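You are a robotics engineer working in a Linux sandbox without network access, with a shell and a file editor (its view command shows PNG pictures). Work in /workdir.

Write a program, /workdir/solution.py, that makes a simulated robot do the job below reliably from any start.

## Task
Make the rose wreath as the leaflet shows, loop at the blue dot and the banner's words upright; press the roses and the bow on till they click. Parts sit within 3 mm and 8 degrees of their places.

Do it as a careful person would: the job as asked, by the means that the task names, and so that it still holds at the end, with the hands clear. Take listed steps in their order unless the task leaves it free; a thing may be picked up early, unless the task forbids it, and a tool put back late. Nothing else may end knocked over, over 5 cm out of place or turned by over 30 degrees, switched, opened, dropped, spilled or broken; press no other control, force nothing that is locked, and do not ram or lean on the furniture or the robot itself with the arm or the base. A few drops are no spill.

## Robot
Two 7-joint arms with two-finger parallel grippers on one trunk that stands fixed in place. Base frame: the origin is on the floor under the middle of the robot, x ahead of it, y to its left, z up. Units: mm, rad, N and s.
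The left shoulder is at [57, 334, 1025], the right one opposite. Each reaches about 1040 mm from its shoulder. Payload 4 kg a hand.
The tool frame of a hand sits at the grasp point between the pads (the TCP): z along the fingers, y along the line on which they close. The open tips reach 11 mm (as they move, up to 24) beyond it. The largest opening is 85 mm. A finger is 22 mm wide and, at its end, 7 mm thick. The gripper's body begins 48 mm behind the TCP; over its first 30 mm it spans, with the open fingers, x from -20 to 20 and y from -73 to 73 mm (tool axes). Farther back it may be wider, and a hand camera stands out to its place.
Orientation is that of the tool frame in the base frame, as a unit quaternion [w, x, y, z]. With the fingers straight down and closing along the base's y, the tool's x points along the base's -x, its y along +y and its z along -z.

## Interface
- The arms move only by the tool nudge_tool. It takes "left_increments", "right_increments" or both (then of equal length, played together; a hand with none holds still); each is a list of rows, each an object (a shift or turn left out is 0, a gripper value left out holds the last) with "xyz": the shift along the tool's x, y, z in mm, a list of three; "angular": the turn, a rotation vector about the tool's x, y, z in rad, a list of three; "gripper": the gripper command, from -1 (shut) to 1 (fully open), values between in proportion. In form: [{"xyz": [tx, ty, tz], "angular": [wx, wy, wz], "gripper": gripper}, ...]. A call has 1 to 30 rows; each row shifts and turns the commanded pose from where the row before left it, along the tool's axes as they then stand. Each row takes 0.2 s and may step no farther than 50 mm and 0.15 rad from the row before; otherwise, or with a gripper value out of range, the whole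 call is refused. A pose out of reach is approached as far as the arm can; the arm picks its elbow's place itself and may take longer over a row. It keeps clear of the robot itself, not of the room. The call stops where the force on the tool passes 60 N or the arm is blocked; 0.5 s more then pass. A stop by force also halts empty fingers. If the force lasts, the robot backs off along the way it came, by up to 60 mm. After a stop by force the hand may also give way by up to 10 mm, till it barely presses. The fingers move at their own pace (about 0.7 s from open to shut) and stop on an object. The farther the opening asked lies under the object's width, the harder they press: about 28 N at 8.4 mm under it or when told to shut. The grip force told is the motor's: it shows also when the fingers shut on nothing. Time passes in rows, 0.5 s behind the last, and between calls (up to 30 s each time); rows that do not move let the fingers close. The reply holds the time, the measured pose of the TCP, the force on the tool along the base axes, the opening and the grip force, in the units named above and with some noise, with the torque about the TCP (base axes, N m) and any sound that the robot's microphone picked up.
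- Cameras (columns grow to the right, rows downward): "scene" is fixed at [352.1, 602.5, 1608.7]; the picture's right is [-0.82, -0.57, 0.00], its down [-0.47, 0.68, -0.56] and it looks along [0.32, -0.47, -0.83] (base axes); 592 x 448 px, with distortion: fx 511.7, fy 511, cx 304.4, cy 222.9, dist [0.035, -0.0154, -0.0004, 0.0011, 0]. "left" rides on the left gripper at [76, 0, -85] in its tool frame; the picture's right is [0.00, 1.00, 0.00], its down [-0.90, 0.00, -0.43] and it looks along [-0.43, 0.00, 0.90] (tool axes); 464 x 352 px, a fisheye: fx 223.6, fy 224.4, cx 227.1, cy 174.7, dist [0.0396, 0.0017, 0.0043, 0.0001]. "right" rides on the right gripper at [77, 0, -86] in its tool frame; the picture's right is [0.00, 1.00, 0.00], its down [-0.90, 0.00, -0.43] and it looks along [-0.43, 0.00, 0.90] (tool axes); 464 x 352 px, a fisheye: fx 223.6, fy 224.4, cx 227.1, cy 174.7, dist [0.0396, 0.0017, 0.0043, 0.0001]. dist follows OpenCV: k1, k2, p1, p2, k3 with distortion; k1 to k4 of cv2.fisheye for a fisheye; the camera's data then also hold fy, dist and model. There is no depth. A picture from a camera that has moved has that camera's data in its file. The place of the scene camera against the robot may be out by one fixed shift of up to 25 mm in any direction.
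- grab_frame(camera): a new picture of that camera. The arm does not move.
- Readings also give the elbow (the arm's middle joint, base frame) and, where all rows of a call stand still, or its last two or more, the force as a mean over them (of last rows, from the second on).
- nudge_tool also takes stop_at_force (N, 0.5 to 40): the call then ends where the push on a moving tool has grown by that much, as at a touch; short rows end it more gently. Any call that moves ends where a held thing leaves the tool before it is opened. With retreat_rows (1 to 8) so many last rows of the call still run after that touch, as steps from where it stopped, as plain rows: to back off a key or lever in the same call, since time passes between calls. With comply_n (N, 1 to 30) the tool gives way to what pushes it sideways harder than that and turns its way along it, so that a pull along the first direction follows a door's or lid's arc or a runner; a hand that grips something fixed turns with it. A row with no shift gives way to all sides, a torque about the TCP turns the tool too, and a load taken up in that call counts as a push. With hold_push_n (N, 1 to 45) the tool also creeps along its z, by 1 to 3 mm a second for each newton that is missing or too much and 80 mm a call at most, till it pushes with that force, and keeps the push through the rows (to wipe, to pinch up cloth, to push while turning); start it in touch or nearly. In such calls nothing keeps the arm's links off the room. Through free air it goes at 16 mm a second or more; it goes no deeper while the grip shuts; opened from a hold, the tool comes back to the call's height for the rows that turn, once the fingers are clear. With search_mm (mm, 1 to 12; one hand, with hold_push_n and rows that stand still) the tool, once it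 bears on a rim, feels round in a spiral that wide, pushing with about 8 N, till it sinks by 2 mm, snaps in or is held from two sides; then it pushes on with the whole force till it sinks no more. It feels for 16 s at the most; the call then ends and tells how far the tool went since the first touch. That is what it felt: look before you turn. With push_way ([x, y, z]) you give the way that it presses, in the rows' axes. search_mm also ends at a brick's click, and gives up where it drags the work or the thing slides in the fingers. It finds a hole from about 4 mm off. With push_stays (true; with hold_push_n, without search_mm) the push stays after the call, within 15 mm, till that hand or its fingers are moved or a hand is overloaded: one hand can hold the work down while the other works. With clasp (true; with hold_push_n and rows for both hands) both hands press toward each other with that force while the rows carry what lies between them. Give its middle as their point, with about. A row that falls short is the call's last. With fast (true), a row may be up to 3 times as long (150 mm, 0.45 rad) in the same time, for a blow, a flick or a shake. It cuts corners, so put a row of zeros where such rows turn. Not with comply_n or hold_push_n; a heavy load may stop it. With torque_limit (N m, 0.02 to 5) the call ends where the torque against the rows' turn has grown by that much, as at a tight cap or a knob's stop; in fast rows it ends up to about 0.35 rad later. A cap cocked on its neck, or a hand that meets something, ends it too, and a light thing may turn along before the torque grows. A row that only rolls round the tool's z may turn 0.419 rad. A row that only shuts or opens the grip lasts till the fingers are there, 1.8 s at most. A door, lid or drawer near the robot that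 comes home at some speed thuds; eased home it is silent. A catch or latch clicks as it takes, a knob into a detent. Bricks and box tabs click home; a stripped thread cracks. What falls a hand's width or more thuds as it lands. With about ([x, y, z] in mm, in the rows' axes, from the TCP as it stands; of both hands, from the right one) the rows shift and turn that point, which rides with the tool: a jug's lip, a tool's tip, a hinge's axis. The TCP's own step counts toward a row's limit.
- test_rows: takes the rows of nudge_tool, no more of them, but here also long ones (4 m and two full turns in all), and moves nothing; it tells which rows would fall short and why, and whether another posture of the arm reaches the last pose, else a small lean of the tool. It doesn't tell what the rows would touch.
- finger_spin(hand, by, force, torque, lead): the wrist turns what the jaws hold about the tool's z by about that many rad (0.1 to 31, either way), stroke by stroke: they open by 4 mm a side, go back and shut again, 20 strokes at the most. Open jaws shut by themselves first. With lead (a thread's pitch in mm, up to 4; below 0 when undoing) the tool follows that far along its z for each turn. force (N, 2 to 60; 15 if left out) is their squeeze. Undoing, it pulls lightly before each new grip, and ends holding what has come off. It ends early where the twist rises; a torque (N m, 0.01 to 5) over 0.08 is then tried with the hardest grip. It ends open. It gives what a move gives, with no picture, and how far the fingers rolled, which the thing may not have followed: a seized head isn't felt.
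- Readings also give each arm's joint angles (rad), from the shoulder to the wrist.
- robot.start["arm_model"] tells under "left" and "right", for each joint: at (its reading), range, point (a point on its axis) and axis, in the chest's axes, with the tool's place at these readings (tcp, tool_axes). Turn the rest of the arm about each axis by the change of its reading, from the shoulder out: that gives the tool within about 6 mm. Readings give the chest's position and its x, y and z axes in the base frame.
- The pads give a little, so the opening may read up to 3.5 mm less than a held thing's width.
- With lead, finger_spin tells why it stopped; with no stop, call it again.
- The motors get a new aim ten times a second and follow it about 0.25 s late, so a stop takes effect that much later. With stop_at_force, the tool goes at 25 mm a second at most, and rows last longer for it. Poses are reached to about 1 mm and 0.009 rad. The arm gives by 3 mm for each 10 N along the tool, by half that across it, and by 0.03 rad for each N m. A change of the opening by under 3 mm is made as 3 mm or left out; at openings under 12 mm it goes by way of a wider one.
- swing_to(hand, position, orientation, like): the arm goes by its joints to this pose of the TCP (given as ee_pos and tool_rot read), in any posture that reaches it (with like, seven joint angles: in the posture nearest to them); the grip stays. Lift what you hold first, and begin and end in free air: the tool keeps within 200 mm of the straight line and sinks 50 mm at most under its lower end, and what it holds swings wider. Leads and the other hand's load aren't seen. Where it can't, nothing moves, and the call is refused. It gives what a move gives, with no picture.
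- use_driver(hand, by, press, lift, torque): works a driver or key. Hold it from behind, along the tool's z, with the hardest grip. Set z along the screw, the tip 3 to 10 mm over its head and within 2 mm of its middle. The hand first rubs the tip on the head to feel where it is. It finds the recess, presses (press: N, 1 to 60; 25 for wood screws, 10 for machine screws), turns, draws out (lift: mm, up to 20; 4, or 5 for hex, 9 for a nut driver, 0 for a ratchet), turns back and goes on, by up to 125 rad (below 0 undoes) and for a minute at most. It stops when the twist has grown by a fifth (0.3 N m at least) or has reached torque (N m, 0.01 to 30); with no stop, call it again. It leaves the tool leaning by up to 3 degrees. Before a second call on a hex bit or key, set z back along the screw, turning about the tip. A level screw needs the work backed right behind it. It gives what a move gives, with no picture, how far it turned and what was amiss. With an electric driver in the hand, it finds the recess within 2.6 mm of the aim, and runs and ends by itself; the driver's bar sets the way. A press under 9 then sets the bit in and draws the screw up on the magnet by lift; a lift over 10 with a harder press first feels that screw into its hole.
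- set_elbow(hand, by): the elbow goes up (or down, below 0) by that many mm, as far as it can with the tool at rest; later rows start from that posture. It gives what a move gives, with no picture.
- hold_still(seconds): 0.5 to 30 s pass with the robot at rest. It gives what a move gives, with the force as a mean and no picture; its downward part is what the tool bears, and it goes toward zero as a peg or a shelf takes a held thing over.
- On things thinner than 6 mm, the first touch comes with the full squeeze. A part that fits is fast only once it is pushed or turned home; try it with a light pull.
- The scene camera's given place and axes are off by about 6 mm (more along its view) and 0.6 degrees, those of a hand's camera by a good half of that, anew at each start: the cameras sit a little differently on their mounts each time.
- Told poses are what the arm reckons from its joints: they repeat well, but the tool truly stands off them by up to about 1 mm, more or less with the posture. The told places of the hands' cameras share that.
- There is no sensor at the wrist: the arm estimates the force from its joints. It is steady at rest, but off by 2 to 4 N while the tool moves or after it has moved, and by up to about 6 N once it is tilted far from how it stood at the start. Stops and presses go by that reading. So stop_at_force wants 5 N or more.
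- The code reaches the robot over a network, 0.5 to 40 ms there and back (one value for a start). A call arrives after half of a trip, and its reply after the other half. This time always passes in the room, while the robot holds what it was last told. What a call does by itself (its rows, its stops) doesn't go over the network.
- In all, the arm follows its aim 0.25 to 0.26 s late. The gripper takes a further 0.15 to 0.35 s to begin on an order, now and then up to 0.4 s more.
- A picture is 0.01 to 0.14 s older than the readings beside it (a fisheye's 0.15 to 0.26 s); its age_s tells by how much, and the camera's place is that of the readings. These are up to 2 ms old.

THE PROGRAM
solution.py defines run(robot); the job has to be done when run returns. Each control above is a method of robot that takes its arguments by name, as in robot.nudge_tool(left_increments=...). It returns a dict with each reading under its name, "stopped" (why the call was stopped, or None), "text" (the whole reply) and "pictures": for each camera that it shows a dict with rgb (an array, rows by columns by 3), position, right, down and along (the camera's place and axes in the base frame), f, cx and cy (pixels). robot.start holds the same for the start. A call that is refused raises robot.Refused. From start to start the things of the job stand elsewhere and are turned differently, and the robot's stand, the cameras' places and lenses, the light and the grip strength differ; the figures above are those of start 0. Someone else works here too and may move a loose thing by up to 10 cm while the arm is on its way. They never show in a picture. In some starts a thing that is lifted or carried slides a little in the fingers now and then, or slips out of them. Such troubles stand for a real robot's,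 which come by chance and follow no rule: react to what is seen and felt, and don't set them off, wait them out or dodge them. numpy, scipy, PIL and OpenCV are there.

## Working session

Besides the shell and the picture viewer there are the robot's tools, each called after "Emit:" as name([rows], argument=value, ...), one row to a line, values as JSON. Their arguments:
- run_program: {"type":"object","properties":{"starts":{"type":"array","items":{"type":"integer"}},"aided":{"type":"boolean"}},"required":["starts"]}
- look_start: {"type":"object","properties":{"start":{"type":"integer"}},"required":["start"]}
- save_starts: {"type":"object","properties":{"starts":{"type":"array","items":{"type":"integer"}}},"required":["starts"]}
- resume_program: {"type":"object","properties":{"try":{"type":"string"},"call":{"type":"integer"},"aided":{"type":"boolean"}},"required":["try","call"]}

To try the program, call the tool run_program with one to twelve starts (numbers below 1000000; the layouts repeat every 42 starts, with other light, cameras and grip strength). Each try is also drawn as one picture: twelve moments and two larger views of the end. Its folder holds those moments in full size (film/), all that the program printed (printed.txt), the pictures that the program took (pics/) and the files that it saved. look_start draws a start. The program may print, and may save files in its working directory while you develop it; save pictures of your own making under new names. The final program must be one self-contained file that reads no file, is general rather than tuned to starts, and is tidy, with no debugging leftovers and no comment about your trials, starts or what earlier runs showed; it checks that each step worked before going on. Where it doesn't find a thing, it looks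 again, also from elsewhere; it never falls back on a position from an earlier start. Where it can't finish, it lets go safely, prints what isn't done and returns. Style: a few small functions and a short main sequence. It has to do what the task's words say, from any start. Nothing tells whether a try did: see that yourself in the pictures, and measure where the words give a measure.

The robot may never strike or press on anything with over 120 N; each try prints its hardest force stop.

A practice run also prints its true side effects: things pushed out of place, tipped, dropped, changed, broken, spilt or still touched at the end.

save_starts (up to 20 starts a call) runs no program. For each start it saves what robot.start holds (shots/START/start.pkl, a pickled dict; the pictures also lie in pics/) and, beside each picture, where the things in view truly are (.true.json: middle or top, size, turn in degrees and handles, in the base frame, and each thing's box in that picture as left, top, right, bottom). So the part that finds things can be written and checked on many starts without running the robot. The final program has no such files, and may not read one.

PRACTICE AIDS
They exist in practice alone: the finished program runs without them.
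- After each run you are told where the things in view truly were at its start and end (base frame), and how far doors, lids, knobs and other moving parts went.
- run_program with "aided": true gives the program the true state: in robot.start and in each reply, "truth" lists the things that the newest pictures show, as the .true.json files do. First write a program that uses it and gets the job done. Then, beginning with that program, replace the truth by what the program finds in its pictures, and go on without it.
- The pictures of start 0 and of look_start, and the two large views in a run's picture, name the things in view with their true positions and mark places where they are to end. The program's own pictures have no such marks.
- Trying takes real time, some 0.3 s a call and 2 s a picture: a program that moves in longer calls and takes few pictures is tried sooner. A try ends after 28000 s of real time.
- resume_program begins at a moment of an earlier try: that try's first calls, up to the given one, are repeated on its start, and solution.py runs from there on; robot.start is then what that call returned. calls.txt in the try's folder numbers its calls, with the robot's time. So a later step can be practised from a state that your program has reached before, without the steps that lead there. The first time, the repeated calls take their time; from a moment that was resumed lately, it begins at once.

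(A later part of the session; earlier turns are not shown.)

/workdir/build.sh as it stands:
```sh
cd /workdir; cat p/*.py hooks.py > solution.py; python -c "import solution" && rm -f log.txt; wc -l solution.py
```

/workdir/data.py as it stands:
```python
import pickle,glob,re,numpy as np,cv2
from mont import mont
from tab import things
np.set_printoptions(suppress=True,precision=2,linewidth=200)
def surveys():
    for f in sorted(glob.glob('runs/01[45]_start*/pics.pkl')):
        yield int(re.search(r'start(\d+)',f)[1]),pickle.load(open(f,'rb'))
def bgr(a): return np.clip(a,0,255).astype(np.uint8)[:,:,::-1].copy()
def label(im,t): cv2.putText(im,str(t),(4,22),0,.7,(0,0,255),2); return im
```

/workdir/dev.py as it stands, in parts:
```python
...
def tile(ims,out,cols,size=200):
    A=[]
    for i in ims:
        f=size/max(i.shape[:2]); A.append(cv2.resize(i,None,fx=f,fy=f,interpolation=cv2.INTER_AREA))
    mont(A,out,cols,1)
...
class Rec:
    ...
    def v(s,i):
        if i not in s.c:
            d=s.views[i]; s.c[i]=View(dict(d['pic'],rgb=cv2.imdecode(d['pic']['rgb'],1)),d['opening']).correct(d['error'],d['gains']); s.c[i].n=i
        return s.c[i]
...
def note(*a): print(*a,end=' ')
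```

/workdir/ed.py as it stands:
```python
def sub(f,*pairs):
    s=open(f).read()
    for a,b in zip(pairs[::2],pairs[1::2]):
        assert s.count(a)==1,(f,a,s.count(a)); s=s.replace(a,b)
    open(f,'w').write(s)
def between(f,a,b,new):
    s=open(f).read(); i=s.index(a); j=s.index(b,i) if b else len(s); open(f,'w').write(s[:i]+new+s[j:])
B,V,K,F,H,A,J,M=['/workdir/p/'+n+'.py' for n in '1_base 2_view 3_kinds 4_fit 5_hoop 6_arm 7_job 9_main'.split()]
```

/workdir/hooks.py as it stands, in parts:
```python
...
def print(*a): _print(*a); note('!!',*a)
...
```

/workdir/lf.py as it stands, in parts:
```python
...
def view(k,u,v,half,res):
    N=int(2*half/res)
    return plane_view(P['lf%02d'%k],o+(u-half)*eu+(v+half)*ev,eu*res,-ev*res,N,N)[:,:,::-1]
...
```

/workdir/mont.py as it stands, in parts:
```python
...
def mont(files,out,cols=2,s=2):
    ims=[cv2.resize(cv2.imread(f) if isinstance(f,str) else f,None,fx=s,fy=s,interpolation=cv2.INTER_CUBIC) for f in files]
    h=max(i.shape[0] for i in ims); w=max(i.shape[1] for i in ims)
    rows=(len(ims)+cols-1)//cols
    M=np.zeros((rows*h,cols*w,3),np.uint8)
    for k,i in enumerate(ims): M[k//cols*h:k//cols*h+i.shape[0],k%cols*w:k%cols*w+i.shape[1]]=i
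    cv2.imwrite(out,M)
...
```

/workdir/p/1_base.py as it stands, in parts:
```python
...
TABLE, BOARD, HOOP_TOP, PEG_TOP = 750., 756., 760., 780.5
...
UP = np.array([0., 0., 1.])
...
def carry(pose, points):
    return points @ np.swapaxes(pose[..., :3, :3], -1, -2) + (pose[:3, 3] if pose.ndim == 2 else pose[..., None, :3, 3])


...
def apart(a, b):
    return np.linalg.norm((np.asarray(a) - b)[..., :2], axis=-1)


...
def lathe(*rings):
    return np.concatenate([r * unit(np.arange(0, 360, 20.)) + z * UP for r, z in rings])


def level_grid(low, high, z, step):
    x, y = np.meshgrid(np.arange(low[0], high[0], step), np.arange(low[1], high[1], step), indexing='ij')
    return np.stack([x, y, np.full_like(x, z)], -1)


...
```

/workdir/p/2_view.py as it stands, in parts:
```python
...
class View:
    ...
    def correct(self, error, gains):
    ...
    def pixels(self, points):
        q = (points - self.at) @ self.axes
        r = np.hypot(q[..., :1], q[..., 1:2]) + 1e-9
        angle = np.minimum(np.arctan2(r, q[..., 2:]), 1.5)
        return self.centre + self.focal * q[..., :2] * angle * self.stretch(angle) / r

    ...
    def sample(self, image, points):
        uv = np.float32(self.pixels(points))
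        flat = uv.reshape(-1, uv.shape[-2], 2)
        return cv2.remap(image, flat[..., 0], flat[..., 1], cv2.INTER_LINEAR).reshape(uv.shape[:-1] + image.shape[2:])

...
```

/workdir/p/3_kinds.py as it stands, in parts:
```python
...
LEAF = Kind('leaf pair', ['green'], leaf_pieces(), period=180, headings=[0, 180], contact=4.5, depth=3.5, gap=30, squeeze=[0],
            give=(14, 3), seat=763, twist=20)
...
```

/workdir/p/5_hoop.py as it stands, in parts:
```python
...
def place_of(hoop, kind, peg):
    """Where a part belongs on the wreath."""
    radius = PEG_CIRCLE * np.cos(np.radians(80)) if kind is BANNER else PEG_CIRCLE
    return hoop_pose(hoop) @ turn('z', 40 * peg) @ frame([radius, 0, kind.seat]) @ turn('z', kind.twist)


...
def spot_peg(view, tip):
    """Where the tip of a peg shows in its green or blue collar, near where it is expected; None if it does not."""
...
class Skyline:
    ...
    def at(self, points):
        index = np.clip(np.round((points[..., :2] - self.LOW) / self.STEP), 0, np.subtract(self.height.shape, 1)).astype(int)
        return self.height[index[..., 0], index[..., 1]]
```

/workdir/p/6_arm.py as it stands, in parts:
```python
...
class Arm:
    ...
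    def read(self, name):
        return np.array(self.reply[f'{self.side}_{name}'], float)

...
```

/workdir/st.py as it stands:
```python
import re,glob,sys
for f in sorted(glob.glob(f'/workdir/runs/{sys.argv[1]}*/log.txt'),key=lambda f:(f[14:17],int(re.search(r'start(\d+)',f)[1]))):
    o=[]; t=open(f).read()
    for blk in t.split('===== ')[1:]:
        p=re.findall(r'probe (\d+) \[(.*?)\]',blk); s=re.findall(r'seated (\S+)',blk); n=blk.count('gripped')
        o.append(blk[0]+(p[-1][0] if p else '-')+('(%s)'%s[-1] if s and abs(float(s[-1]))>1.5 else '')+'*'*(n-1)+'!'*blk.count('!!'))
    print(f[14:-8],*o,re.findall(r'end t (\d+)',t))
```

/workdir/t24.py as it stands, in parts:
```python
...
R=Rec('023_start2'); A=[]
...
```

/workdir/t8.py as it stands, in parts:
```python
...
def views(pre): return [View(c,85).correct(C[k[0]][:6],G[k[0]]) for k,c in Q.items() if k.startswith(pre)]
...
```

Emit:
run_program(starts=[84,89,90,96,113,118])

```text
start 84: the program ran to its end; ended at 315 s after 243 calls; force stops 0; side effects: none; picture: runs/024_start84/film.png
truly, at the start (base frame, mm): wreath hoop middle [693.0, 67.0, 765.0], turned -90.0 degrees; greeting banner middle [790.0, 344.0, 769.0], turned -93.0 degrees; hanging loop middle [691.0, 260.0, 769.0], turned 177.0 degrees; leaf pair middle [585.0, 447.0, 768.0], turned -93.0 degrees; leaf pair middle [580.0, 355.0, 768.0], turned -93.0 degrees; leaf pair middle [575.0, 263.0, 768.0], turned -93.0 degrees; leaf pair middle [643.0, 444.0, 768.0], turned -93.0 degrees; leaf pair middle [638.0, 352.0, 768.0], turned -93.0 degrees; leaf pair middle [633.0, 260.0, 768.0], turned -93.0 degrees; leaf pair middle [701.0, 441.0, 768.0], turned -93.0 degrees; leaf pair middle [696.0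, 349.0, 768.0], turned -93.0 degrees; wreath rose middle [674.0, -269.0, 774.0], turned 123.0 degrees; wreath rose middle [574.0, -117.0, 774.0], turned 135.0 degrees; wreath rose middle [833.0, -239.0, 774.0], turned 122.0 degrees; wreath rose middle [586.0, -329.0, 774.0], turned -95.0 degrees; wreath rose middle [662.0, -356.0, 774.0], turned -17.0 degrees
truly, at the end (base frame, mm): wreath hoop middle [542.0, 72.0, 765.0], turned -89.0 degrees; greeting banner middle [557.0, 73.0, 761.0], turned -89.0 degrees; hanging loop middle [654.0, 74.0, 765.0], turned -90.0 degrees; leaf pair middle [484.0, 103.0, 765.0], turned 173.0 degrees; leaf pair middle [555.0, 164.0, 767.0], turned 101.0 degrees; leaf pair middle [575.0, 263.0, 768.0], turned -93.0 degrees; leaf pair middle [643.0, 444.0, 768.0], turned -93.0 degrees; leaf pair middle [638.0, 352.0, 768.0], turned -93.0 degrees; leaf pair middle [633.0, 260.0, 768.0], turned -93.0 degrees; leaf pair middle [494.0, 152.0, 767.0], turned -39.0 degrees; leaf pair middle [612.0, 133.0, 767.0], turned -119.0 degrees; wreath rose middle [674.0, -269.0, 774.0], turned 123.0 degrees; wreath rose middle [574.0, -117.0, 774.0], turned 135.0 degrees; wreath rose middle [833.0, -239.0, 774.0], turned 122.0 degrees; wreath rose middle [586.0, -329.0, 774.0], turned -95.0 degrees; wreath rose middle [662.0, -356.0, 774.0], turned -17.0 degrees
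Peg 4: the leaf pair does not sit right.
Peg 4: the hoop is not to be seen.
Peg 4: the hoop is not to be seen.
Peg 4: the hoop is not to be seen.
Peg 4: the hoop is not to be seen.
Peg 4: the hoop is not to be seen.
Peg 4: the hoop is not to be seen.
Peg 4: the hoop is not to be seen.
Stopped: the leaf pair for peg 4 could not be put on

start 89: the program ran to its end; ended at 810 s after 595 calls; force stops 0; side effects: none; picture: runs/024_start89/film.png
truly, at the start (base frame, mm): wreath hoop middle [537.0, -86.0, 765.0], turned -86.0 degrees; greeting banner middle [635.0, 205.0, 769.0], turned -90.0 degrees; hanging loop middle [541.0, 116.0, 769.0], turned 180.0 degrees; leaf pair middle [425.0, 297.0, 768.0], turned -90.0 degrees; leaf pair middle [425.0, 205.0, 768.0], turned -90.0 degrees; leaf pair middle [425.0, 113.0, 768.0], turned -90.0 degrees; leaf pair middle [483.0, 297.0, 768.0], turned -90.0 degrees; leaf pair middle [483.0, 205.0, 768.0], turned -90.0 degrees; leaf pair middle [483.0, 113.0, 768.0], turned -90.0 degrees; leaf pair middle [541.0, 297.0, 768.0], turned -90.0 degrees; leaf pair middle [541.0, 205.0, 768.0], turned -90.0 degrees; wreath rose middle [563.0, -384.0, 774.0], turned 45.0 degrees; wreath rose middle [428.0, -257.0, 774.0], turned -128.0 degrees; wreath rose middle [663.0, -386.0, 774.0], turned 59.0 degrees; wreath rose middle [472.0, -489.0, 774.0], turned -177.0 degrees; wreath rose middle [545.0, -485.0, 774.0], turned -90.0 degrees
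truly, at the end (base frame, mm): wreath hoop middle [539.0, -86.0, 765.0], turned -86.0 degrees; greeting banner middle [556.0, -84.0, 761.0], turned -86.0 degrees; hanging loop middle [651.0, -78.0, 765.0], turned -86.0 degrees; leaf pair middle [606.0, -22.0, 767.0], turned -116.0 degrees; leaf pair middle [614.0, -141.0, 767.0], turned -16.0 degrees; leaf pair middle [550.0, 6.0, 767.0], turned -76.0 degrees; leaf pair middle [488.0, -9.0, 767.0], turned -35.0 degrees; leaf pair middle [498.0, -169.0, 767.0], turned -96.0 degrees; leaf pair middle [450.0, -60.0, 767.0], turned -176.0 degrees; leaf pair middle [454.0, -123.0, 767.0], turned -136.0 degrees; leaf pair middle [561.0, -176.0, 767.0], turned -56.0 degrees; wreath rose middle [606.0, -22.0, 789.0], turned 77.0 degrees; wreath rose middle [454.0, -123.0, 789.0], turned -113.0 degrees; wreath rose middle [488.0, -9.0, 789.0], turned 95.0 degrees; wreath rose middle [450.0, -60.0, 789.0], turned 162.0 degrees; wreath rose middle [549.0, 6.0, 789.0], turned -41.0 degrees
Peg 4: the red rose is not in the fingers.

start 90: the program ran to its end; ended at 1328 s after 991 calls; force stops 0; side effects: none; picture: runs/024_start90/film.png
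truly, at the start (base frame, mm): wreath hoop middle [696.0, 66.0, 765.0], turned -88.0 degrees; greeting banner middle [790.0, 350.0, 769.0], turned -93.0 degrees; hanging loop middle [692.0, 266.0, 769.0], turned 177.0 degrees; leaf pair middle [585.0, 452.0, 768.0], turned -93.0 degrees; leaf pair middle [580.0, 360.0, 768.0], turned -93.0 degrees; leaf pair middle [576.0, 268.0, 768.0], turned -93.0 degrees; leaf pair middle [643.0, 449.0, 768.0], turned -93.0 degrees; leaf pair middle [638.0, 357.0, 768.0], turned -93.0 degrees; leaf pair middle [634.0, 265.0, 768.0], turned -93.0 degrees; leaf pair middle [701.0, 446.0, 768.0], turned -93.0 degrees; leaf pair middle [696.0, 355.0, 768.0], turned -93.0 degrees; wreath rose middle [730.0, -236.0, 774.0], turned -94.0 degrees; wreath rose middle [553.0, -158.0, 774.0], turned -7.0 degrees; wreath rose middle [829.0, -256.0, 774.0], turned 110.0 degrees; wreath rose middle [604.0, -380.0, 774.0], turned -13.0 degrees; wreath rose middle [696.0, -402.0, 765.0], turned -124.0 degrees
truly, at the end (base frame, mm): wreath hoop middle [611.0, 65.0, 765.0], turned -87.0 degrees; greeting banner middle [628.0, 66.0, 761.0], turned -87.0 degrees; hanging loop middle [722.0, 71.0, 765.0], turned -87.0 degrees; leaf pair middle [685.0, 9.0, 767.0], turned -17.0 degrees; leaf pair middle [525.0, 30.0, 767.0], turned -137.0 degrees; leaf pair middle [560.0, 143.0, 767.0], turned -37.0 degrees; leaf pair middle [568.0, -17.0, 767.0], turned 83.0 degrees; leaf pair middle [679.0, 128.0, 767.0], turned -118.0 degrees; leaf pair middle [631.0, -25.0, 767.0], turned -58.0 degrees; wreath rose middle [679.0, 129.0, 789.0], turned -155.0 degrees; wreath rose middle [623.0, 158.0, 789.0], turned -59.0 degrees; wreath rose middle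 [685.0, 9.0, 789.0], turned 129.0 degrees; wreath rose middle [525.0, 30.0, 789.0], turned -38.0 degrees; wreath rose middle [568.0, -17.0, 789.0], turned -60.0 degrees; wreath rose middle [631.0, -25.0, 789.0], turned -169.0 degrees; wreath rose middle [560.0, 144.0, 789.0], turned -33.0 degrees
Peg 6: no loose white rose is to be seen.
Peg 0: the right arm was stopped: stopped in row 5 (right hand): the held thing left the tool; the commanded pose is now the measured one.
Peg 0: no loose bow is to be seen.
Peg 0: no loose bow is to be seen.
Peg 0: no loose bow is to be seen.
Peg 0: no loose bow is to be seen.
Peg 0: no loose bow is to be seen.
Peg 0: no loose bow is to be seen.
Peg 0: no loose bow is to be seen.
Stopped: the bow for peg 0 could not be put on

start 96: the program ran to its end; ended at 944 s after 689 calls; force stops 0; side effects: none; picture: runs/024_start96/film.png
truly, at the start (base frame, mm): wreath hoop middle [637.0, -35.0, 765.0], turned -87.0 degrees; greeting banner middle [735.0, 255.0, 769.0], turned -90.0 degrees; hanging loop middle [641.0, 166.0, 769.0], turned 180.0 degrees; leaf pair middle [525.0, 347.0, 768.0], turned -90.0 degrees; leaf pair middle [525.0, 255.0, 768.0], turned -90.0 degrees; leaf pair middle [525.0, 163.0, 768.0], turned -90.0 degrees; leaf pair middle [583.0, 347.0, 768.0], turned -90.0 degrees; leaf pair middle [583.0, 255.0, 768.0], turned -90.0 degrees; leaf pair middle [583.0, 163.0, 768.0], turned -90.0 degrees; leaf pair middle [641.0, 347.0, 768.0], turned -90.0 degrees; leaf pair middle [641.0, 255.0, 768.0], turned -90.0 degrees; wreath rose middle [602.0, -321.0, 774.0], turned -6.0 degrees; wreath rose middle [536.0, -193.0, 765.0], turned 28.0 degrees; wreath rose middle [687.0, -331.0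, 774.0], turned -106.0 degrees; wreath rose middle [513.0, -471.0, 774.0], turned 0.0 degrees; wreath rose middle [615.0, -506.0, 765.0], turned -166.0 degrees
truly, at the end (base frame, mm): wreath hoop middle [619.0, -39.0, 765.0], turned -88.0 degrees; greeting banner middle [635.0, -38.0, 761.0], turned -88.0 degrees; hanging loop middle [731.0, -36.0, 765.0], turned -88.0 degrees; leaf pair middle [638.0, -130.0, 767.0], turned -58.0 degrees; leaf pair middle [692.0, -97.0, 767.0], turned -18.0 degrees; leaf pair middle [576.0, -121.0, 767.0], turned -99.0 degrees; leaf pair middle [570.0, 39.0, 767.0], turned -37.0 degrees; leaf pair middle [688.0, 23.0, 767.0], turned -117.0 degrees; leaf pair middle [632.0, 53.0, 767.0], turned -78.0 degrees; leaf pair middle [532.0, -74.0, 767.0], turned -138.0 degrees; leaf pair middle [530.0, -10.0, 767.0], turned -178.0 degrees; wreath rose middle [688.0, 23.0, 789.0], turned -111.0 degrees; wreath rose middle [532.0, -74.0, 789.0], turned 43.0 degrees; wreath rose middle [692.0, -97.0, 789.0], turned -89.0 degrees; wreath rose middle [638.0, -130.0, 789.0], turned 50.0 degrees; wreath rose middle [632.0, 53.0, 789.0], turned -99.0 degrees
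Peg 0: the right arm was stopped: stopped in row 10 (right hand): the held thing left the tool; the commanded pose is now the measured one.
Peg 0: the right arm was stopped: stopped in row 18 (right hand): the held thing left the tool; the commanded pose is now the measured one.

start 113: the program ran to its end; ended at 554 s after 455 calls; force stops 0; side effects: none; picture: runs/024_start113/film.png
truly, at the start (base frame, mm): wreath hoop middle [636.0, -77.0, 765.0], turned -94.0 degrees; greeting banner middle [732.0, 209.0, 769.0], turned -88.0 degrees; hanging loop middle [641.0, 117.0, 769.0], turned -178.0 degrees; leaf pair middle [520.0, 295.0, 768.0], turned -88.0 degrees; leaf pair middle [522.0, 203.0, 768.0], turned -88.0 degrees; leaf pair middle [525.0, 111.0, 768.0], turned -88.0 degrees; leaf pair middle [578.0, 297.0, 768.0], turned -88.0 degrees; leaf pair middle [580.0, 205.0, 768.0], turned -88.0 degrees; leaf pair middle [583.0, 113.0, 768.0], turned -88.0 degrees; leaf pair middle [636.0, 298.0, 768.0], turned -88.0 degrees; leaf pair middle [638.0, 206.0, 768.0], turned -88.0 degrees; wreath rose middle [627.0, -364.0, 774.0], turned 125.0 degrees; wreath rose middle [487.0, -298.0, 768.0], turned 47.0 degrees; wreath rose middle [725.0, -416.0, 774.0], turned 103.0 degrees; wreath rose middle [578.0, -459.0, 774.0], turned 11.0 degrees; wreath rose middle [675.0, -491.0, 774.0], turned -79.0 degrees
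truly, at the end (base frame, mm): wreath hoop middle [603.0, -76.0, 765.0], turned -94.0 degrees; greeting banner middle [619.0, -77.0, 761.0], turned -94.0 degrees; hanging loop middle [714.0, -90.0, 771.0], turned -107.0 degrees; leaf pair middle [583.0, 113.0, 768.0], turned -88.0 degrees; leaf pair middle [636.0, 298.0, 768.0], turned -88.0 degrees; leaf pair middle [638.0, 206.0, 768.0], turned -88.0 degrees; wreath rose middle [627.0, -364.0, 774.0], turned 125.0 degrees; wreath rose middle [487.0, -298.0, 768.0], turned 47.0 degrees; wreath rose middle [725.0, -416.0, 774.0], turned 103.0 degrees; wreath rose middle [578.0, -459.0, 774.0], turned 11.0 degrees; wreath rose middle [675.0, -491.0, 774.0], turned -79.0 degrees; wreath rose middle [790.0, -256.0, 774.0], turned -140.0 degrees; wreath rose middle [619.0, -270.0, 774.0], turned -43.0 degrees; wreath rose middle [525.0, -377.0, 774.0], turned 42.0 degrees; paper bow middle [848.0, -514.0, 763.0], turned -90.0 degrees; gel swatch tile middle [590.0, -600.0, 751.0], turned -90.0 degrees
Peg 0: the left arm was stopped: stopped in row 19 (left hand): the held thing left the tool; the commanded pose is now the measured one.
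Peg 0: no loose loop is to be seen.
Peg 0: no loose loop is to be seen.
Peg 0: no loose loop is to be seen.
Peg 0: no loose loop is to be seen.
Peg 0: no loose loop is to be seen.
Peg 0: no loose loop is to be seen.
Peg 0: no loose loop is to be seen.
Stopped: the loop for peg 0 could not be put on

start 118: the program ran to its end; ended at 1494 s after 1089 calls; force stops 0; side effects: none; picture: runs/024_start118/film.png
truly, at the start (base frame, mm): wreath hoop middle [689.0, -9.0, 765.0], turned -89.0 degrees; greeting banner middle [784.0, 288.0, 769.0], turned -97.0 degrees; hanging loop middle [679.0, 212.0, 769.0], turned 173.0 degrees; leaf pair middle [588.0, 406.0, 768.0], turned -97.0 degrees; leaf pair middle [576.0, 315.0, 768.0], turned -97.0 degrees; leaf pair middle [564.0, 224.0, 768.0], turned -97.0 degrees; leaf pair middle [645.0, 399.0, 768.0], turned -97.0 degrees; leaf pair middle [633.0, 307.0, 768.0], turned -97.0 degrees; leaf pair middle [621.0, 216.0, 768.0], turned -97.0 degrees; leaf pair middle [703.0, 391.0, 768.0], turned -97.0 degrees; leaf pair middle [691.0, 300.0, 768.0], turned -97.0 degrees; wreath rose middle [691.0, -276.0, 774.0], turned 132.0 degrees; wreath rose middle [570.0, -189.0, 774.0], turned -89.0 degrees; wreath rose middle [769.0, -309.0, 774.0], turned -117.0 degrees; wreath rose middle [591.0, -410.0, 774.0], turned -55.0 degrees; wreath rose middle [693.0, -418.0, 774.0], turned 147.0 degrees
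truly, at the end (base frame, mm): wreath hoop middle [622.0, -14.0, 765.0], turned -90.0 degrees; greeting banner middle [639.0, -14.0, 761.0], turned -90.0 degrees; hanging loop middle [733.0, -15.0, 765.0], turned -90.0 degrees; leaf pair middle [693.0, -75.0, 767.0], turned -21.0 degrees; leaf pair middle [637.0, -106.0, 767.0], turned -60.0 degrees; leaf pair middle [535.0, 19.0, 767.0], turned 180.0 degrees; leaf pair middle [576.0, 67.0, 767.0], turned -40.0 degrees; leaf pair middle [534.0, -45.0, 767.0], turned -140.0 degrees; leaf pair middle [574.0, -94.0, 767.0], turned -100.0 degrees; leaf pair middle [694.0, 45.0, 767.0], turned -121.0 degrees; leaf pair middle [639.0, 77.0, 767.0], turned 99.0 degrees; wreath rose middle [575.0, -94.0, 789.0], turned 150.0 degrees; wreath rose middle [639.0, 78.0, 789.0], turned -151.0 degrees; wreath rose middle [693.0, -74.0, 789.0], turned -102.0 degrees; wreath rose middle [535.0, 19.0, 789.0], turned -85.0 degrees; wreath rose middle [534.0, -45.0, 789.0], turned -176.0 degrees
Peg 4: the leaf pair does not go onto its peg.
Peg 4: the leaf pair does not go onto its peg.
Peg 4: the leaf pair does not go onto its peg.
Peg 4: the leaf pair does not sit right.
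Peg 0: no loose bow is to be seen.
```

```bash
cd /workdir && python st.py 024; echo "--- 84"; awk '/===== leaf pair 3/{f=1} f' runs/024_start84/log.txt | head -48 | cut -c1-130; echo "--- 113"; awk '/===== loop/{f=1} f' runs/024_start113/log.txt | grep -v "view" | head -24 | cut -c1-130
```

```text
024_start84 b0 l0 l0 l0 l0 l0!!!!!!!!! ['315']
024_start89 b0 l0 l0 l0 l0 l0 l3 l3 l4 l0 w0 w0 p0 p0 y0 y0 r0*! r0 b3 ['810']
024_start90 b0 l0 l0 l0 l0 l0 l0 l0 l0 l0 w0 w0*! p0 p0* y0 y0 r0 r0 b-!!!!!!!!! ['1328']
024_start96 b0 l0 l2 l0 l2 l0 l0 l0 l3 l0 w0 w3 p0* p0* y0 y0 r0 r0 b5**!! ['944']
024_start113 b3 l-!!!!!!!!! ['553']
024_start118 b0** l0 l0 l0 l3 l11***!!!! l3 l3 l4 l0 w0 w0 p0 p0 y0 y0 r0 r0 b5*! ['1494']
--- 84
c142 ===== leaf pair 3 t 207.40
c145    view 41 left [691.8 485.9 866.0] [100.5 0.2 -0.1]
c145 plan leaf pair <700.1 440.4 762.7|86.7 0.6 0.1> 0.06 True 0.07 [86.7 0.0 0.0]
c147    view 42 left [699.1 440.0 820.6] [86.5 -0.0 -0.1]
c147 plan leaf pair <700.4 440.3 763.3|86.6 0.0 -0.0> 0.07 True 0.00 [86.6 0.0 0.0]
c152 gripped 16.10 27.80
c155    view 43 left [494.5 150.6 817.4] [140.7 0.1 -0.0]
c155 in hand <-1.0 0.0 -0.4|0.1 -0.1 -0.1> 0.04
c155 hoop [43] [541.6 71.9 1.0] 65
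c155 turns []
c159 probe 0 [0.0 0.0 0.0] 0.10 [-0.8 0.8 1.3] 28.00
c160 seated -0.30 [-0.5 0.7 1.0]
c161    view 44 left [493.7 151.8 788.6] [140.7 0.1 0.0]
c161 in hand <-0.2 -0.0 0.0|-0.2 0.3 -0.0> 0.10
c161 hoop [44] [540.3 71.9 1.0] 46
c161 turns []
c161 on peg <-1.4 -1.6 0.1|-0.3 0.1 -0.1>
c164    view 45 left [493.5 151.5 825.8] [141.2 0.1 -0.0]
c164 hoop [45] [540.7 72.2 1.0] 74
c164 turns []
c164 check <-0.9 -1.0 -0.0|0.4 0.2 -0.1> 0.10
c164 ===== leaf pair 4 t 235.40
c167    view 46 left [547.8 476.0 865.8] [141.1 0.1 -0.1]
c167 plan leaf pair <584.7 446.5 762.8|86.7 0.1 -0.1> 0.06 True 0.33 [86.7 0.0 0.0]
c169    view 47 left [583.9 446.1 820.0] [86.8 0.0 0.1]
c169 plan leaf pair <584.6 446.6 762.6|86.6 -0.0 -0.0> 0.07 True 0.00 [86.6 0.0 0.0]
c172 gripped 16.10 28.20
c175    view 48 left [452.3 102.7 818.3] [1.1 -0.1 0.1]
c175 in hand <0.2 -0.1 -0.2|0.1 -1.9 0.1> 0.04
c175 hoop [48] [543.1 71.4 1.0] 54
c175 turns []
c179 probe 0 [0.0 0.0 0.0] 1.20 [-0.7 0.5 4.7] 28.10
c180 seated 1.20 [-1.5 0.8 5.7]
c181    view 49 left [455.6 101.7 790.6] [1.1 -0.1 2.2]
c181 in hand <-0.3 -0.1 -0.0|-0.0 0.7 -0.1> 0.03
c181 hoop [49] [542.6 67.8 1.0] 10
c181 on peg <0.9 -0.2 1.8|-180.0 0.8 0.0>
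c184    view 50 left [456.6 101.8 825.7] [1.1 -0.1 2.2]
c184 hoop [50] [541.9 71.2 1.0] 81
c184 turns []
c184 check <-9.2 -1.4 -0.0|-1.8 -0.1 -0.1> 0.65
c184 !! Peg 4: the leaf pair does not sit right.
c188    view 51 left [533.3 72.3 962.6] [0.8 0.2 -10.0]
c188 hoop [51] [654.8 -263.9 0.0] 20
c190    view 52 left [493.0 72.1 934.4] [0.8 0.1 -10.0]
c190 hoop [52] [680.8 -272.1 325.4] 27
c192    view 53 left [463.0 72.3 990.7] [0.7 -0.2 0.0]
c192 hoop [53] [646.2 -285.9 0.0] 23
--- 113
c89 ===== loop 0 t 129.30
c92 plan loop <640.8 135.4 763.8|-88.3 0.3 -0.0> 0.08 True 2.06 [91.7 -15.0 -0.5]
c94 plan loop <640.9 135.4 763.6|-88.3 0.0 0.0> 0.08 True 2.05 [91.7 -15.0 -0.5]
c98 gripped 15.90 27.20
c100    event stopped in row 19 (left hand): the held thing left the tool; the commanded pose is now the measured one None 
c100 !! Peg 0: the left arm was stopped: stopped in row 19 (left hand): the held thing left the tool; the commanded pose is now th
c104 hoop [28] [604.6 -76.3 356.0] 343
c104 hoop [28] [604.6 -76.3 356.0] 343
c104 turns []
c106 hoop [29] [603.7 -76.6 356.0] 183
c106 turns []
c106 check <-3.8 -0.1 -0.0|-4.8 -0.1 -0.0> 0.64
c109 poor <682.0 -81.7 779.5|-11.3 6.5 -1.3> 0.49
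c119 poor <682.8 -79.4 781.8|-15.7 6.6 -2.0> 0.47
c131 poor <715.6 -75.0 758.0|-78.8 10.5 -4.0> 0.52
c136 poor <723.0 -98.5 760.1|149.5 -7.4 -3.3> 0.57
c155 poor <725.1 -100.3 761.0|144.4 -2.6 -7.7> 0.66
c158 poor <682.1 -80.6 781.7|-13.8 7.3 -0.3> 0.47
c159 !! Peg 0: no loose loop is to be seen.
c163 hoop [48] [604.2 -76.9 356.0] 305
c163 hoop [48] [604.2 -76.9 356.0] 305
c163 turns []
c165 hoop [49] [603.6 -76.5 356.0] 182
c165 turns []
```

```bash
cd /workdir && cat > vv.py <<'E'
# vv.py run:view ... : whole pictures
from dev import *
import sys
A=[];RR={}
for a in sys.argv[1:]:
    r,i=a.split(':'); R=RR.setdefault(r,None) or Rec(r); RR[r]=R
    for j in i.split(','): A.append(label(bgr(R.v(int(j)).rgb),r[9:]+' v'+j))
mont(A,'v/a.png',3,1)
E
python vv.py 024_start84:48,49,50,51 024_start113:29,30
```

```text
(no output)
```

View /workdir/v/a.png

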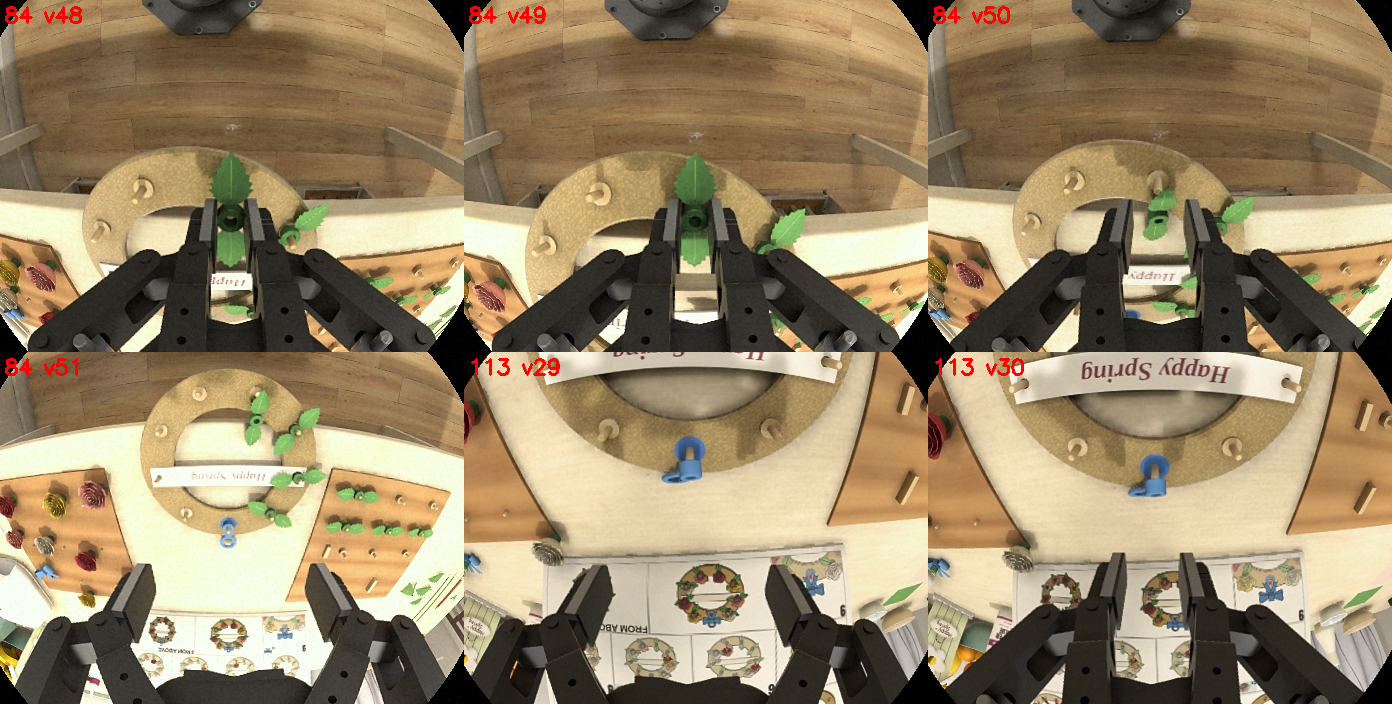

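```bash
cd /workdir && grep "pull\|hoop \[" runs/024_start84/log.txt | head -9 | cut -c1-120; for s in 90 96 118; do echo "--- $s"; awk '/===== bow/{f=1} f' runs/024_start$s/log.txt | grep -v "view\|turns\|hoop \[" | head -24 | cut -c1-125; done; echo --- 89;  awk '/===== red rose 4/{f=1} f' runs/024_start89/log.txt | grep -v "view\|turns\|hoop \[" | head -12 | cut -c1-125
```

```text
c10 hoop [2] [691.0 69.3 -0.5] 288
c10 hoop [2] [691.1 69.2 -0.5] 287
c10 pull 80.59 85
c32 hoop [3, 4, 5, 6, 7, 8, 9] [543.6 71.0 1.3 4.1 3.2 -1.8 -0.3 -0.2 0.5] 1685
c47 hoop [10, 11, 12, 13, 14, 15, 16] [543.2 70.4 1.2 -0.0 -1.6 3.4 0.0 -0.8 0.1] 1507
c70 hoop [23] [543.3 70.4 1.0] 133
c76 hoop [24] [542.3 72.0 0.7] 134
c79 hoop [25] [542.7 71.7 0.8] 159
c91 hoop [28] [543.8 72.4 0.9] 81
--- 90
c660 ===== bow 0 t 908.60
c663 plan bow <834.7 -346.0 757.8|-107.8 -0.3 -0.7> 0.03 True 7.77 [-109.1 11.1 -14.2]
c665 plan bow <835.7 -346.7 756.0|-107.5 -0.0 -0.0> 0.04 True 7.58 [-108.8 11.1 -14.1]
c671 gripped 18.00 8.00
c673    event stopped in row 5 (right hand): the held thing left the tool; the commanded pose is now the measured one None 
c673 !! Peg 0: the right arm was stopped: stopped in row 5 (right hand): the held thing left the tool; the commanded pose is 
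c679 check <0.4 6.8 1.5|-0.7 -0.8 -0.1> 0.92
c679 peg [-0.2 0.0 0.0] 0.42 [-5.8 -0.2 10.0]
c682 poor <822.5 -290.5 757.5|66.5 32.4 9.9> 0.34
c694 plan bow <818.6 -288.1 761.2|71.4 24.8 35.5> 0.24 False 61.31 [-141.2 31.0 -13.5]
c697 poor <719.9 64.3 746.5|175.1 -5.9 4.7> 0.82
c715 plan bow <820.3 -288.0 759.1|80.3 15.6 31.2> 0.21 False 71.81 [-129.8 41.5 -12.6]
c718 poor <714.7 74.2 767.7|8.4 39.4 7.7> 0.82
c718 !! Peg 0: no loose bow is to be seen.
c724 check <0.4 6.5 1.5|-0.5 -0.7 -0.1> 0.92
c724 peg [0.0 0.0 0.0] 0.41 [-5.9 -0.1 10.0]
c727 poor <711.2 64.7 752.1|172.3 -32.4 11.3> 0.80
c739 plan bow <820.5 -289.6 758.4|73.4 23.2 34.8> 0.25 False 63.36 [-138.8 32.9 -13.3]
c742 poor <713.5 64.3 752.0|173.5 -32.9 10.0> 0.81
c760 plan bow <819.1 -287.3 760.4|81.5 14.1 31.0> 0.21 False 74.55 [-128.6 43.2 -12.2]
c763 poor <715.9 73.6 763.3|7.2 38.3 6.6> 0.80
c763 !! Peg 0: no loose bow is to be seen.
c769 check <0.3 6.6 1.5|-0.5 -0.8 -0.2> 0.93
c769 peg [-0.2 0.0 0.0] 0.42 [-5.8 -0.2 10.0]
--- 96
c598 ===== bow 0 t 809.20
c601 plan bow <796.8 -437.1 753.4|125.1 -7.9 12.9> 0.06 False 10.79 [-49.6 -21.7 -7.5]
c603 plan bow <795.3 -436.2 756.2|124.3 -10.4 15.9> 0.05 False 13.36 [-48.5 -18.0 -7.5]
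c609 gripped 17.20 14.30
c611    event stopped in row 10 (right hand): the held thing left the tool; the commanded pose is now the measured one None 
c611 !! Peg 0: the right arm was stopped: stopped in row 10 (right hand): the held thing left the tool; the commanded pose is
c617 check <1.7 2.8 1.5|-2.5 -0.4 0.2> 0.93
c617 peg [0.5 0.2 0.0] 0.45 [0.8 1.7 10.0]
c620 plan bow <550.6 -404.3 757.1|95.6 0.1 0.3> 0.04 True 2.13 [-264.4 -0.5 5.0]
c622 plan bow <550.9 -404.1 756.0|96.0 -0.0 -0.0> 0.05 True 1.10 [-264.0 -0.5 5.0]
c629 gripped 17.20 12.50
c631    event stopped in row 18 (right hand): the held thing left the tool; the commanded pose is now the measured one None 
c631 !! Peg 0: the right arm was stopped: stopped in row 18 (right hand): the held thing left the tool; the commanded pose is
c637 check <1.2 2.7 1.5|-2.5 -0.3 -0.1> 0.93
c637 peg [0.5 0.0 0.0] 0.44 [1.5 1.2 10.0]
c640 plan bow <657.4 -219.9 761.5|-156.6 -4.6 26.6> 0.05 True 7.91 [-149.6 -13.9 -29.6]
c642 plan bow <656.4 -220.2 759.3|-157.3 -9.1 25.6> 0.05 True 9.45 [-148.9 -10.6 -22.5]
c649 gripped 17.60 13.30
c652 in hand <1.8 -0.3 -0.0|-0.7 2.0 0.2> 0.03
c652 peg [0.8 0.2 0.0] 0.43 [-0.1 -1.2 10.0]
c656 probe 0 [0.0 0.0 0.0] 7.00 [-1.2 0.4 11.8] 10.20
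c659 probe 1 [-0.1 1.5 -0.2] 6.22 [1.9 0.6 11.0] 10.00
c663 probe 2 [1.2 0.9 0.4] 5.76 [2.5 -0.4 11.0] 9.20
c668 probe 3 [1.2 -0.6 0.6] 6.50 [1.7 -0.5 10.4] 9.80
--- 118
c945 ===== bow 0 t 1301.20
c948 poor <860.8 -299.9 748.8|69.7 0.7 1.6> 0.39
c951 poor <725.5 -8.9 765.1|-3.6 39.3 2.5> 0.81
c963 poor <859.9 -299.7 750.3|71.6 -0.8 2.2> 0.39
c967 poor <724.4 -8.0 766.3|-2.9 38.5 4.5> 0.80
c983 poor <860.2 -299.4 749.7|69.8 0.4 2.1> 0.39
c986 poor <725.1 -6.2 767.1|-7.6 37.8 8.0> 0.80
c987 !! Peg 0: no loose bow is to be seen.
c993 check <1.8 7.2 1.5|-5.9 -0.0 -0.1> 0.92
c993 peg [0.0 0.2 0.0] 0.48 [-5.4 2.2 10.0]
c996 poor <723.5 -15.5 767.9|163.8 -40.2 14.1> 0.81
c1008 poor <858.5 -298.7 752.2|69.2 1.5 3.2> 0.38
c1012 poor <720.1 -10.5 751.0|1.0 35.8 5.0> 0.81
c1028 plan bow <855.2 -296.6 756.9|-157.4 -27.5 -7.7> 0.08 False 24.37 [-162.3 13.4 -19.0]
c1030 plan bow <858.2 -297.6 751.9|-154.6 -24.5 -12.9> 0.08 False 24.69 [-163.8 7.7 -18.1]
c1035 gripped 17.20 18.30
c1038    event stopped in row 8 (right hand): the force on the tool changed by as much as was asked; the commanded pose now l
c1043 plan bow <600.5 -339.2 757.8|-120.7 -0.2 1.1> 0.03 True 1.39 [-120.9 1.7 -6.9]
c1045 plan bow <599.8 -339.7 756.0|-120.7 -0.0 -0.0> 0.05 True 1.37 [-120.9 1.7 -6.9]
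c1052 gripped 16.00 11.30
c1055 in hand <0.2 -0.5 0.3|-0.9 0.9 1.3> 0.05
c1055 peg [0.2 -0.0 0.0] 0.51 [0.1 0.6 10.0]
c1058 probe 0 [0.0 0.0 0.0] 2.71 [-1.8 -1.5 2.1] 12.20
c1063 probe 1 [-0.0 1.5 0.1] 2.90 [-0.7 -1.2 1.6] 12.00
--- 89
c474 ===== red rose 4 t 642.10
c477 plan red rose <470.2 -488.4 758.8|4.8 -1.1 -0.8> 0.02 True 0.02 [-55.2 0.0 0.0]
c479 plan red rose <470.3 -488.6 756.0|4.9 -0.0 -0.0> 0.03 True 0.00 [-55.1 0.0 0.0]
c487 gripped 39.10 0.00
c488 !! Peg 4: the red rose is not in the fingers.
c494 check <-0.7 1.2 1.5|2.6 -1.2 -0.6> 0.97
c494 peg [-1.8 0.5 0.0] 0.53 [-1.1 1.5 10.0]
c497 plan red rose <429.2 -424.0 758.3|9.6 -0.4 0.2> 0.02 True 0.16 [-50.4 3.9 3.2]
c499 plan red rose <428.7 -423.1 756.0|9.0 -0.0 -0.0> 0.03 True 0.15 [-51.0 3.9 3.1]
c507 gripped 42.80 9.80
c510 drift 0.00 0.72
c510 peg [-1.2 1.2 0.0] 0.54 [-0.4 0.6 10.0]
```

```bash
cd /workdir && awk '/===== bow/{f=1} f' runs/023_start17/log.txt | grep "plan\|gripped" ; cat > solution.py <<'E'
import numpy as np
def run(robot):
    r=robot.start; print(r['right_opening'],r['right_grasp_force'],r['right_ee_pos'])
    robot.nudge_tool(right_increments=[{'xyz':[0,0,-40]}])
    for i in range(14):
        s=(-1)**i
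        r=robot.nudge_tool(right_increments=[{'xyz':[s*25,s*30,0],'angular':[0,0,s*.12]}]*3+[{'xyz':[-s*25,-s*30,0],'angular':[0,0,-s*.12]}]*3+[{},{}])
        print(r['time'],r['right_opening'],r['right_grasp_force'],r['stopped'] and r['stopped'][:50],end=' | ')
        if r['stopped']: break
E
```

```text
c545 plan bow <623.9 -326.5 757.3|-92.7 -1.5 0.6> 0.03 True 1.79 [-92.9 4.7 -5.2]
c547 plan bow <623.7 -326.8 756.0|-92.3 -0.0 -0.0> 0.05 True 1.41 [-92.5 4.8 -5.2]
c554 gripped 16.00 6.30
```

Emit:
resume_program(try="024_start96", call=630)

```text
start 96: the program ran to its end; ended at 862 s after 3 calls; force stops 0; side effects: none; picture: runs/025_start96/film.png
truly, at the start (base frame, mm): wreath hoop middle [637.0, -35.0, 765.0], turned -87.0 degrees; greeting banner middle [735.0, 255.0, 769.0], turned -90.0 degrees; hanging loop middle [641.0, 166.0, 769.0], turned 180.0 degrees; leaf pair middle [525.0, 347.0, 768.0], turned -90.0 degrees; leaf pair middle [525.0, 255.0, 768.0], turned -90.0 degrees; leaf pair middle [525.0, 163.0, 768.0], turned -90.0 degrees; leaf pair middle [583.0, 347.0, 768.0], turned -90.0 degrees; leaf pair middle [583.0, 255.0, 768.0], turned -90.0 degrees; leaf pair middle [583.0, 163.0, 768.0], turned -90.0 degrees; leaf pair middle [641.0, 347.0, 768.0], turned -90.0 degrees; leaf pair middle [641.0, 255.0, 768.0], turned -90.0 degrees; wreath rose middle [602.0, -321.0, 774.0], turned -6.0 degrees; wreath rose middle [536.0, -193.0, 765.0], turned 28.0 degrees; wreath rose middle [687.0, -331.0, 774.0], turned -106.0 degrees; wreath rose middle [513.0, -471.0, 774.0], turned 0.0 degrees; wreath rose middle [615.0, -506.0, 765.0], turned -166.0 degrees
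truly, at the end (base frame, mm): wreath hoop middle [620.0, -39.0, 765.0], turned -88.0 degrees; greeting banner middle [637.0, -38.0, 761.0], turned -88.0 degrees; hanging loop middle [732.0, -36.0, 765.0], turned -88.0 degrees; leaf pair middle [639.0, -130.0, 767.0], turned -58.0 degrees; leaf pair middle [693.0, -97.0, 767.0], turned -18.0 degrees; leaf pair middle [577.0, -121.0, 767.0], turned -99.0 degrees; leaf pair middle [571.0, 39.0, 767.0], turned -38.0 degrees; leaf pair middle [689.0, 23.0, 767.0], turned -117.0 degrees; leaf pair middle [633.0, 53.0, 767.0], turned -78.0 degrees; leaf pair middle [534.0, -74.0, 767.0], turned -138.0 degrees; leaf pair middle [532.0, -10.0, 767.0], turned -178.0 degrees; wreath rose middle [689.0, 23.0, 789.0], turned -111.0 degrees; wreath rose middle [534.0, -74.0, 789.0], turned 43.0 degrees; wreath rose middle [693.0, -96.0, 789.0], turned -89.0 degrees; wreath rose middle [639.0, -130.0, 789.0], turned 50.0 degrees; wreath rose middle [633.0, 53.0, 789.0], turned -99.0 degrees
17.2 12.5 [551.8, -403.9, 821.6]
860.6 17.2 12.0 None | 861.9 13.2 0.0 stopped in row 5 (right hand): the held thing left |
```

```bash
cd /workdir && sh build.sh && cat > t27.py <<'E'
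from dev import *
A=[]
for s in (84,89,90,96,113,118):
    R=Rec(f'024_start{s}'); n=0
    import re
    t=open(R.dir+'/log.txt').read(); H=np.array(re.findall(r'hoop \[[\d, ]{6,}\] \[(.*?)\]',t)[-1].split(),float)[:3]
    seen=set()
    for i,d in enumerate(R.views):
        if d['side']=='left' and 33<d['call']<330:
            v=R.v(i)
            if d['call']<60: v.correct(R.views[30]['error'] if R.views[30]['side']=='left' else R.views[25]['error'],R.views[25]['gains'])
            for k in range(9):
                c=carry(place_of(H,LEAF,k),17.5*UP); uv=v.pixels(c); r=v.at-c; D=np.linalg.norm(r)
                if 40<uv[0]<420 and 40<uv[1]<280 and D<165 and apart(r,0)/r[2]<.35 and v.sample(v.open,c+lathe((10,0))).min()>.9 and n<8 and (k,d['call']//40) not in seen:
                    seen.add((k,d['call']//40)); n+=1; x,y=int(uv[0]),int(uv[1]); r=int(223*16/D)
                    im=cv2.resize(bgr(cv2.getRectSubPix(v.rgb,(2*r+1,2*r+1),(x,y))),(160,160),interpolation=cv2.INTER_CUBIC)
                    A.append(label(im,'%d k%d %d'%(s,k,D)))
tile(A,'v/a.png',10,160)
E
python t27.py
```

```text
1234 solution.py
```

View /workdir/v/a.png

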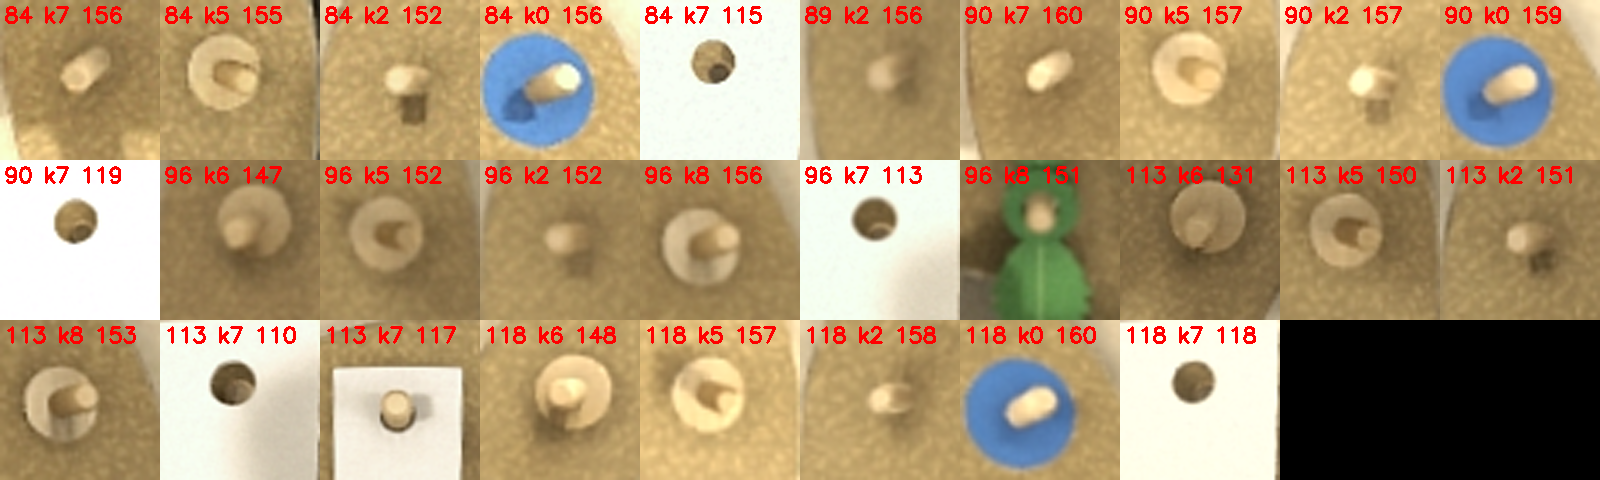

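```bash
cd /workdir && python - <<'E'
from ed import *
between(H,"def spot_peg(","def white_balance",'''def spot_peg(view, tip, ground, on_disc):
    """Where the tip of a free peg shows, near where it is expected; None if it does not.

    The peg rises from that height, either out of its pale wooden disc or out of something green, blue or white.
    """
    grid = level_grid(tip - 22, tip + 22, PEG_TOP, .25)
    k = level_grid((-20, -20), (20.1, 20.1), 0, .25)
    foot = (view.at - tip) * (PEG_TOP - ground) / (view.at[2] - ground)
    shaft = np.min([apart(k, share * foot) for share in np.linspace(0, 1, 11)], 0) < 3
    red, green, blue = np.moveaxis(np.log(view.sample(view.rgb, grid) + 5), -1, 0)
    if on_disc:
        radius = apart(k, foot) * (view.at[2] - ground) / (view.at[2] - PEG_TOP)
        inside, around = (radius > 4.5) & (radius < 7.5) & ~shaft, (radius > 7.5) & (radius < 10.5) & ~shaft
        image = 2 * blue - 1.4 * red
    else:
        inside, around = shaft, (apart(k, foot) < 6) & ~shaft
        image = np.clip(2 * red - green - blue, -.2, .5) * .7 + .3 * red * (ground > 765)
    score = cv2.filter2D(image, -1, inside / inside.sum() - around / around.sum())
    score[apart(grid, tip) > 9] = 0
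    found = grid[np.unravel_index(score.argmax(), score.shape)]
    note('peg', found - tip, score.max(), foot)
    return found if score.max() > .2 else None


''')
E
cat > t27.py <<'E'
from dev import *
import dev,re
LOG=[]
dev.note=lambda *a: LOG.append(a)
A=[]
for s in (84,89,90,96,113,118):
    R=Rec(f'024_start{s}'); n=0
    t=open(R.dir+'/log.txt').read(); H=np.array(re.findall(r'hoop \[[\d, ]{6,}\] \[(.*?)\]',t)[-1].split(),float)[:3]
    steps=[(int(c),nm,int(k)) for c,nm,k in re.findall(r'c(\d+) ===== (\D+) (\d)',t)]
    seen=set(); L=[d for d in R.views if d['side']=='left' and d['call']>60][0]
    for i,d in enumerate(R.views):
        if (d['side']=='left' and 33<d['call']) or d['call']>330:
            v=R.v(i)
            if d['call']<60: v.correct(L['error'],L['gains'])
            for k in range(9):
                c=carry(place_of(H,LEAF,k),17.5*UP); uv=v.pixels(c); r=v.at-c; D=np.linalg.norm(r)
                st=[x for x in steps if x[0]<d['call']]; cur=st[-1] if st else None; dn=[x[1:] for x in st[:-1]]
                if cur and (cur[2]==k or cur[1]=='banner') and not (cur[1] in('bow',) or 'rose' in cur[1]): continue
                if any(x[1]==k and 'rose' in x[0] for x in dn): continue
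                col=any(x[1]==k and x[0]!='banner' for x in dn)
                if k in (2,7) and not dn: continue
                ground=770.5 if col else 760.5 if k==0 else 763; disc_=not col and k not in (0,2,7)
                key=(k if k in (0,2,7) else -1,col,d['call']//(400 if col else 25))
                if 40<uv[0]<420 and 40<uv[1]<280 and D<170 and apart(r,0)/r[2]<.4 and v.sample(v.open,c+lathe((10,0))).min()>.9 and n<10 and key not in seen and (not col or k==0 or n<8):
                    p=spot_peg(v,c,ground,disc_); Lg=LOG[-1]
                    seen.add(key); n+=1; x,y=int(uv[0]),int(uv[1]); r=int(223*16/D)
                    im=cv2.resize(bgr(cv2.getRectSubPix(v.rgb,(2*r+1,2*r+1),(x,y))),(160,160),interpolation=cv2.INTER_CUBIC)
                    for pp in (v.pixels(c+Lg[1]+np.r_[lathe((3,0)),lathe((7.5,ground-PEG_TOP))])-[x,y])*160/(2*r+1)+80: cv2.circle(im,tuple(int(t) for t in pp),1,(255,0,255),-1)
                    A.append(label(im,'%d k%d %.2f'%(s,k,Lg[2])))
tile(A,'v/a.png',10,160)
E
python t27.py
```

```text
(no output)
```

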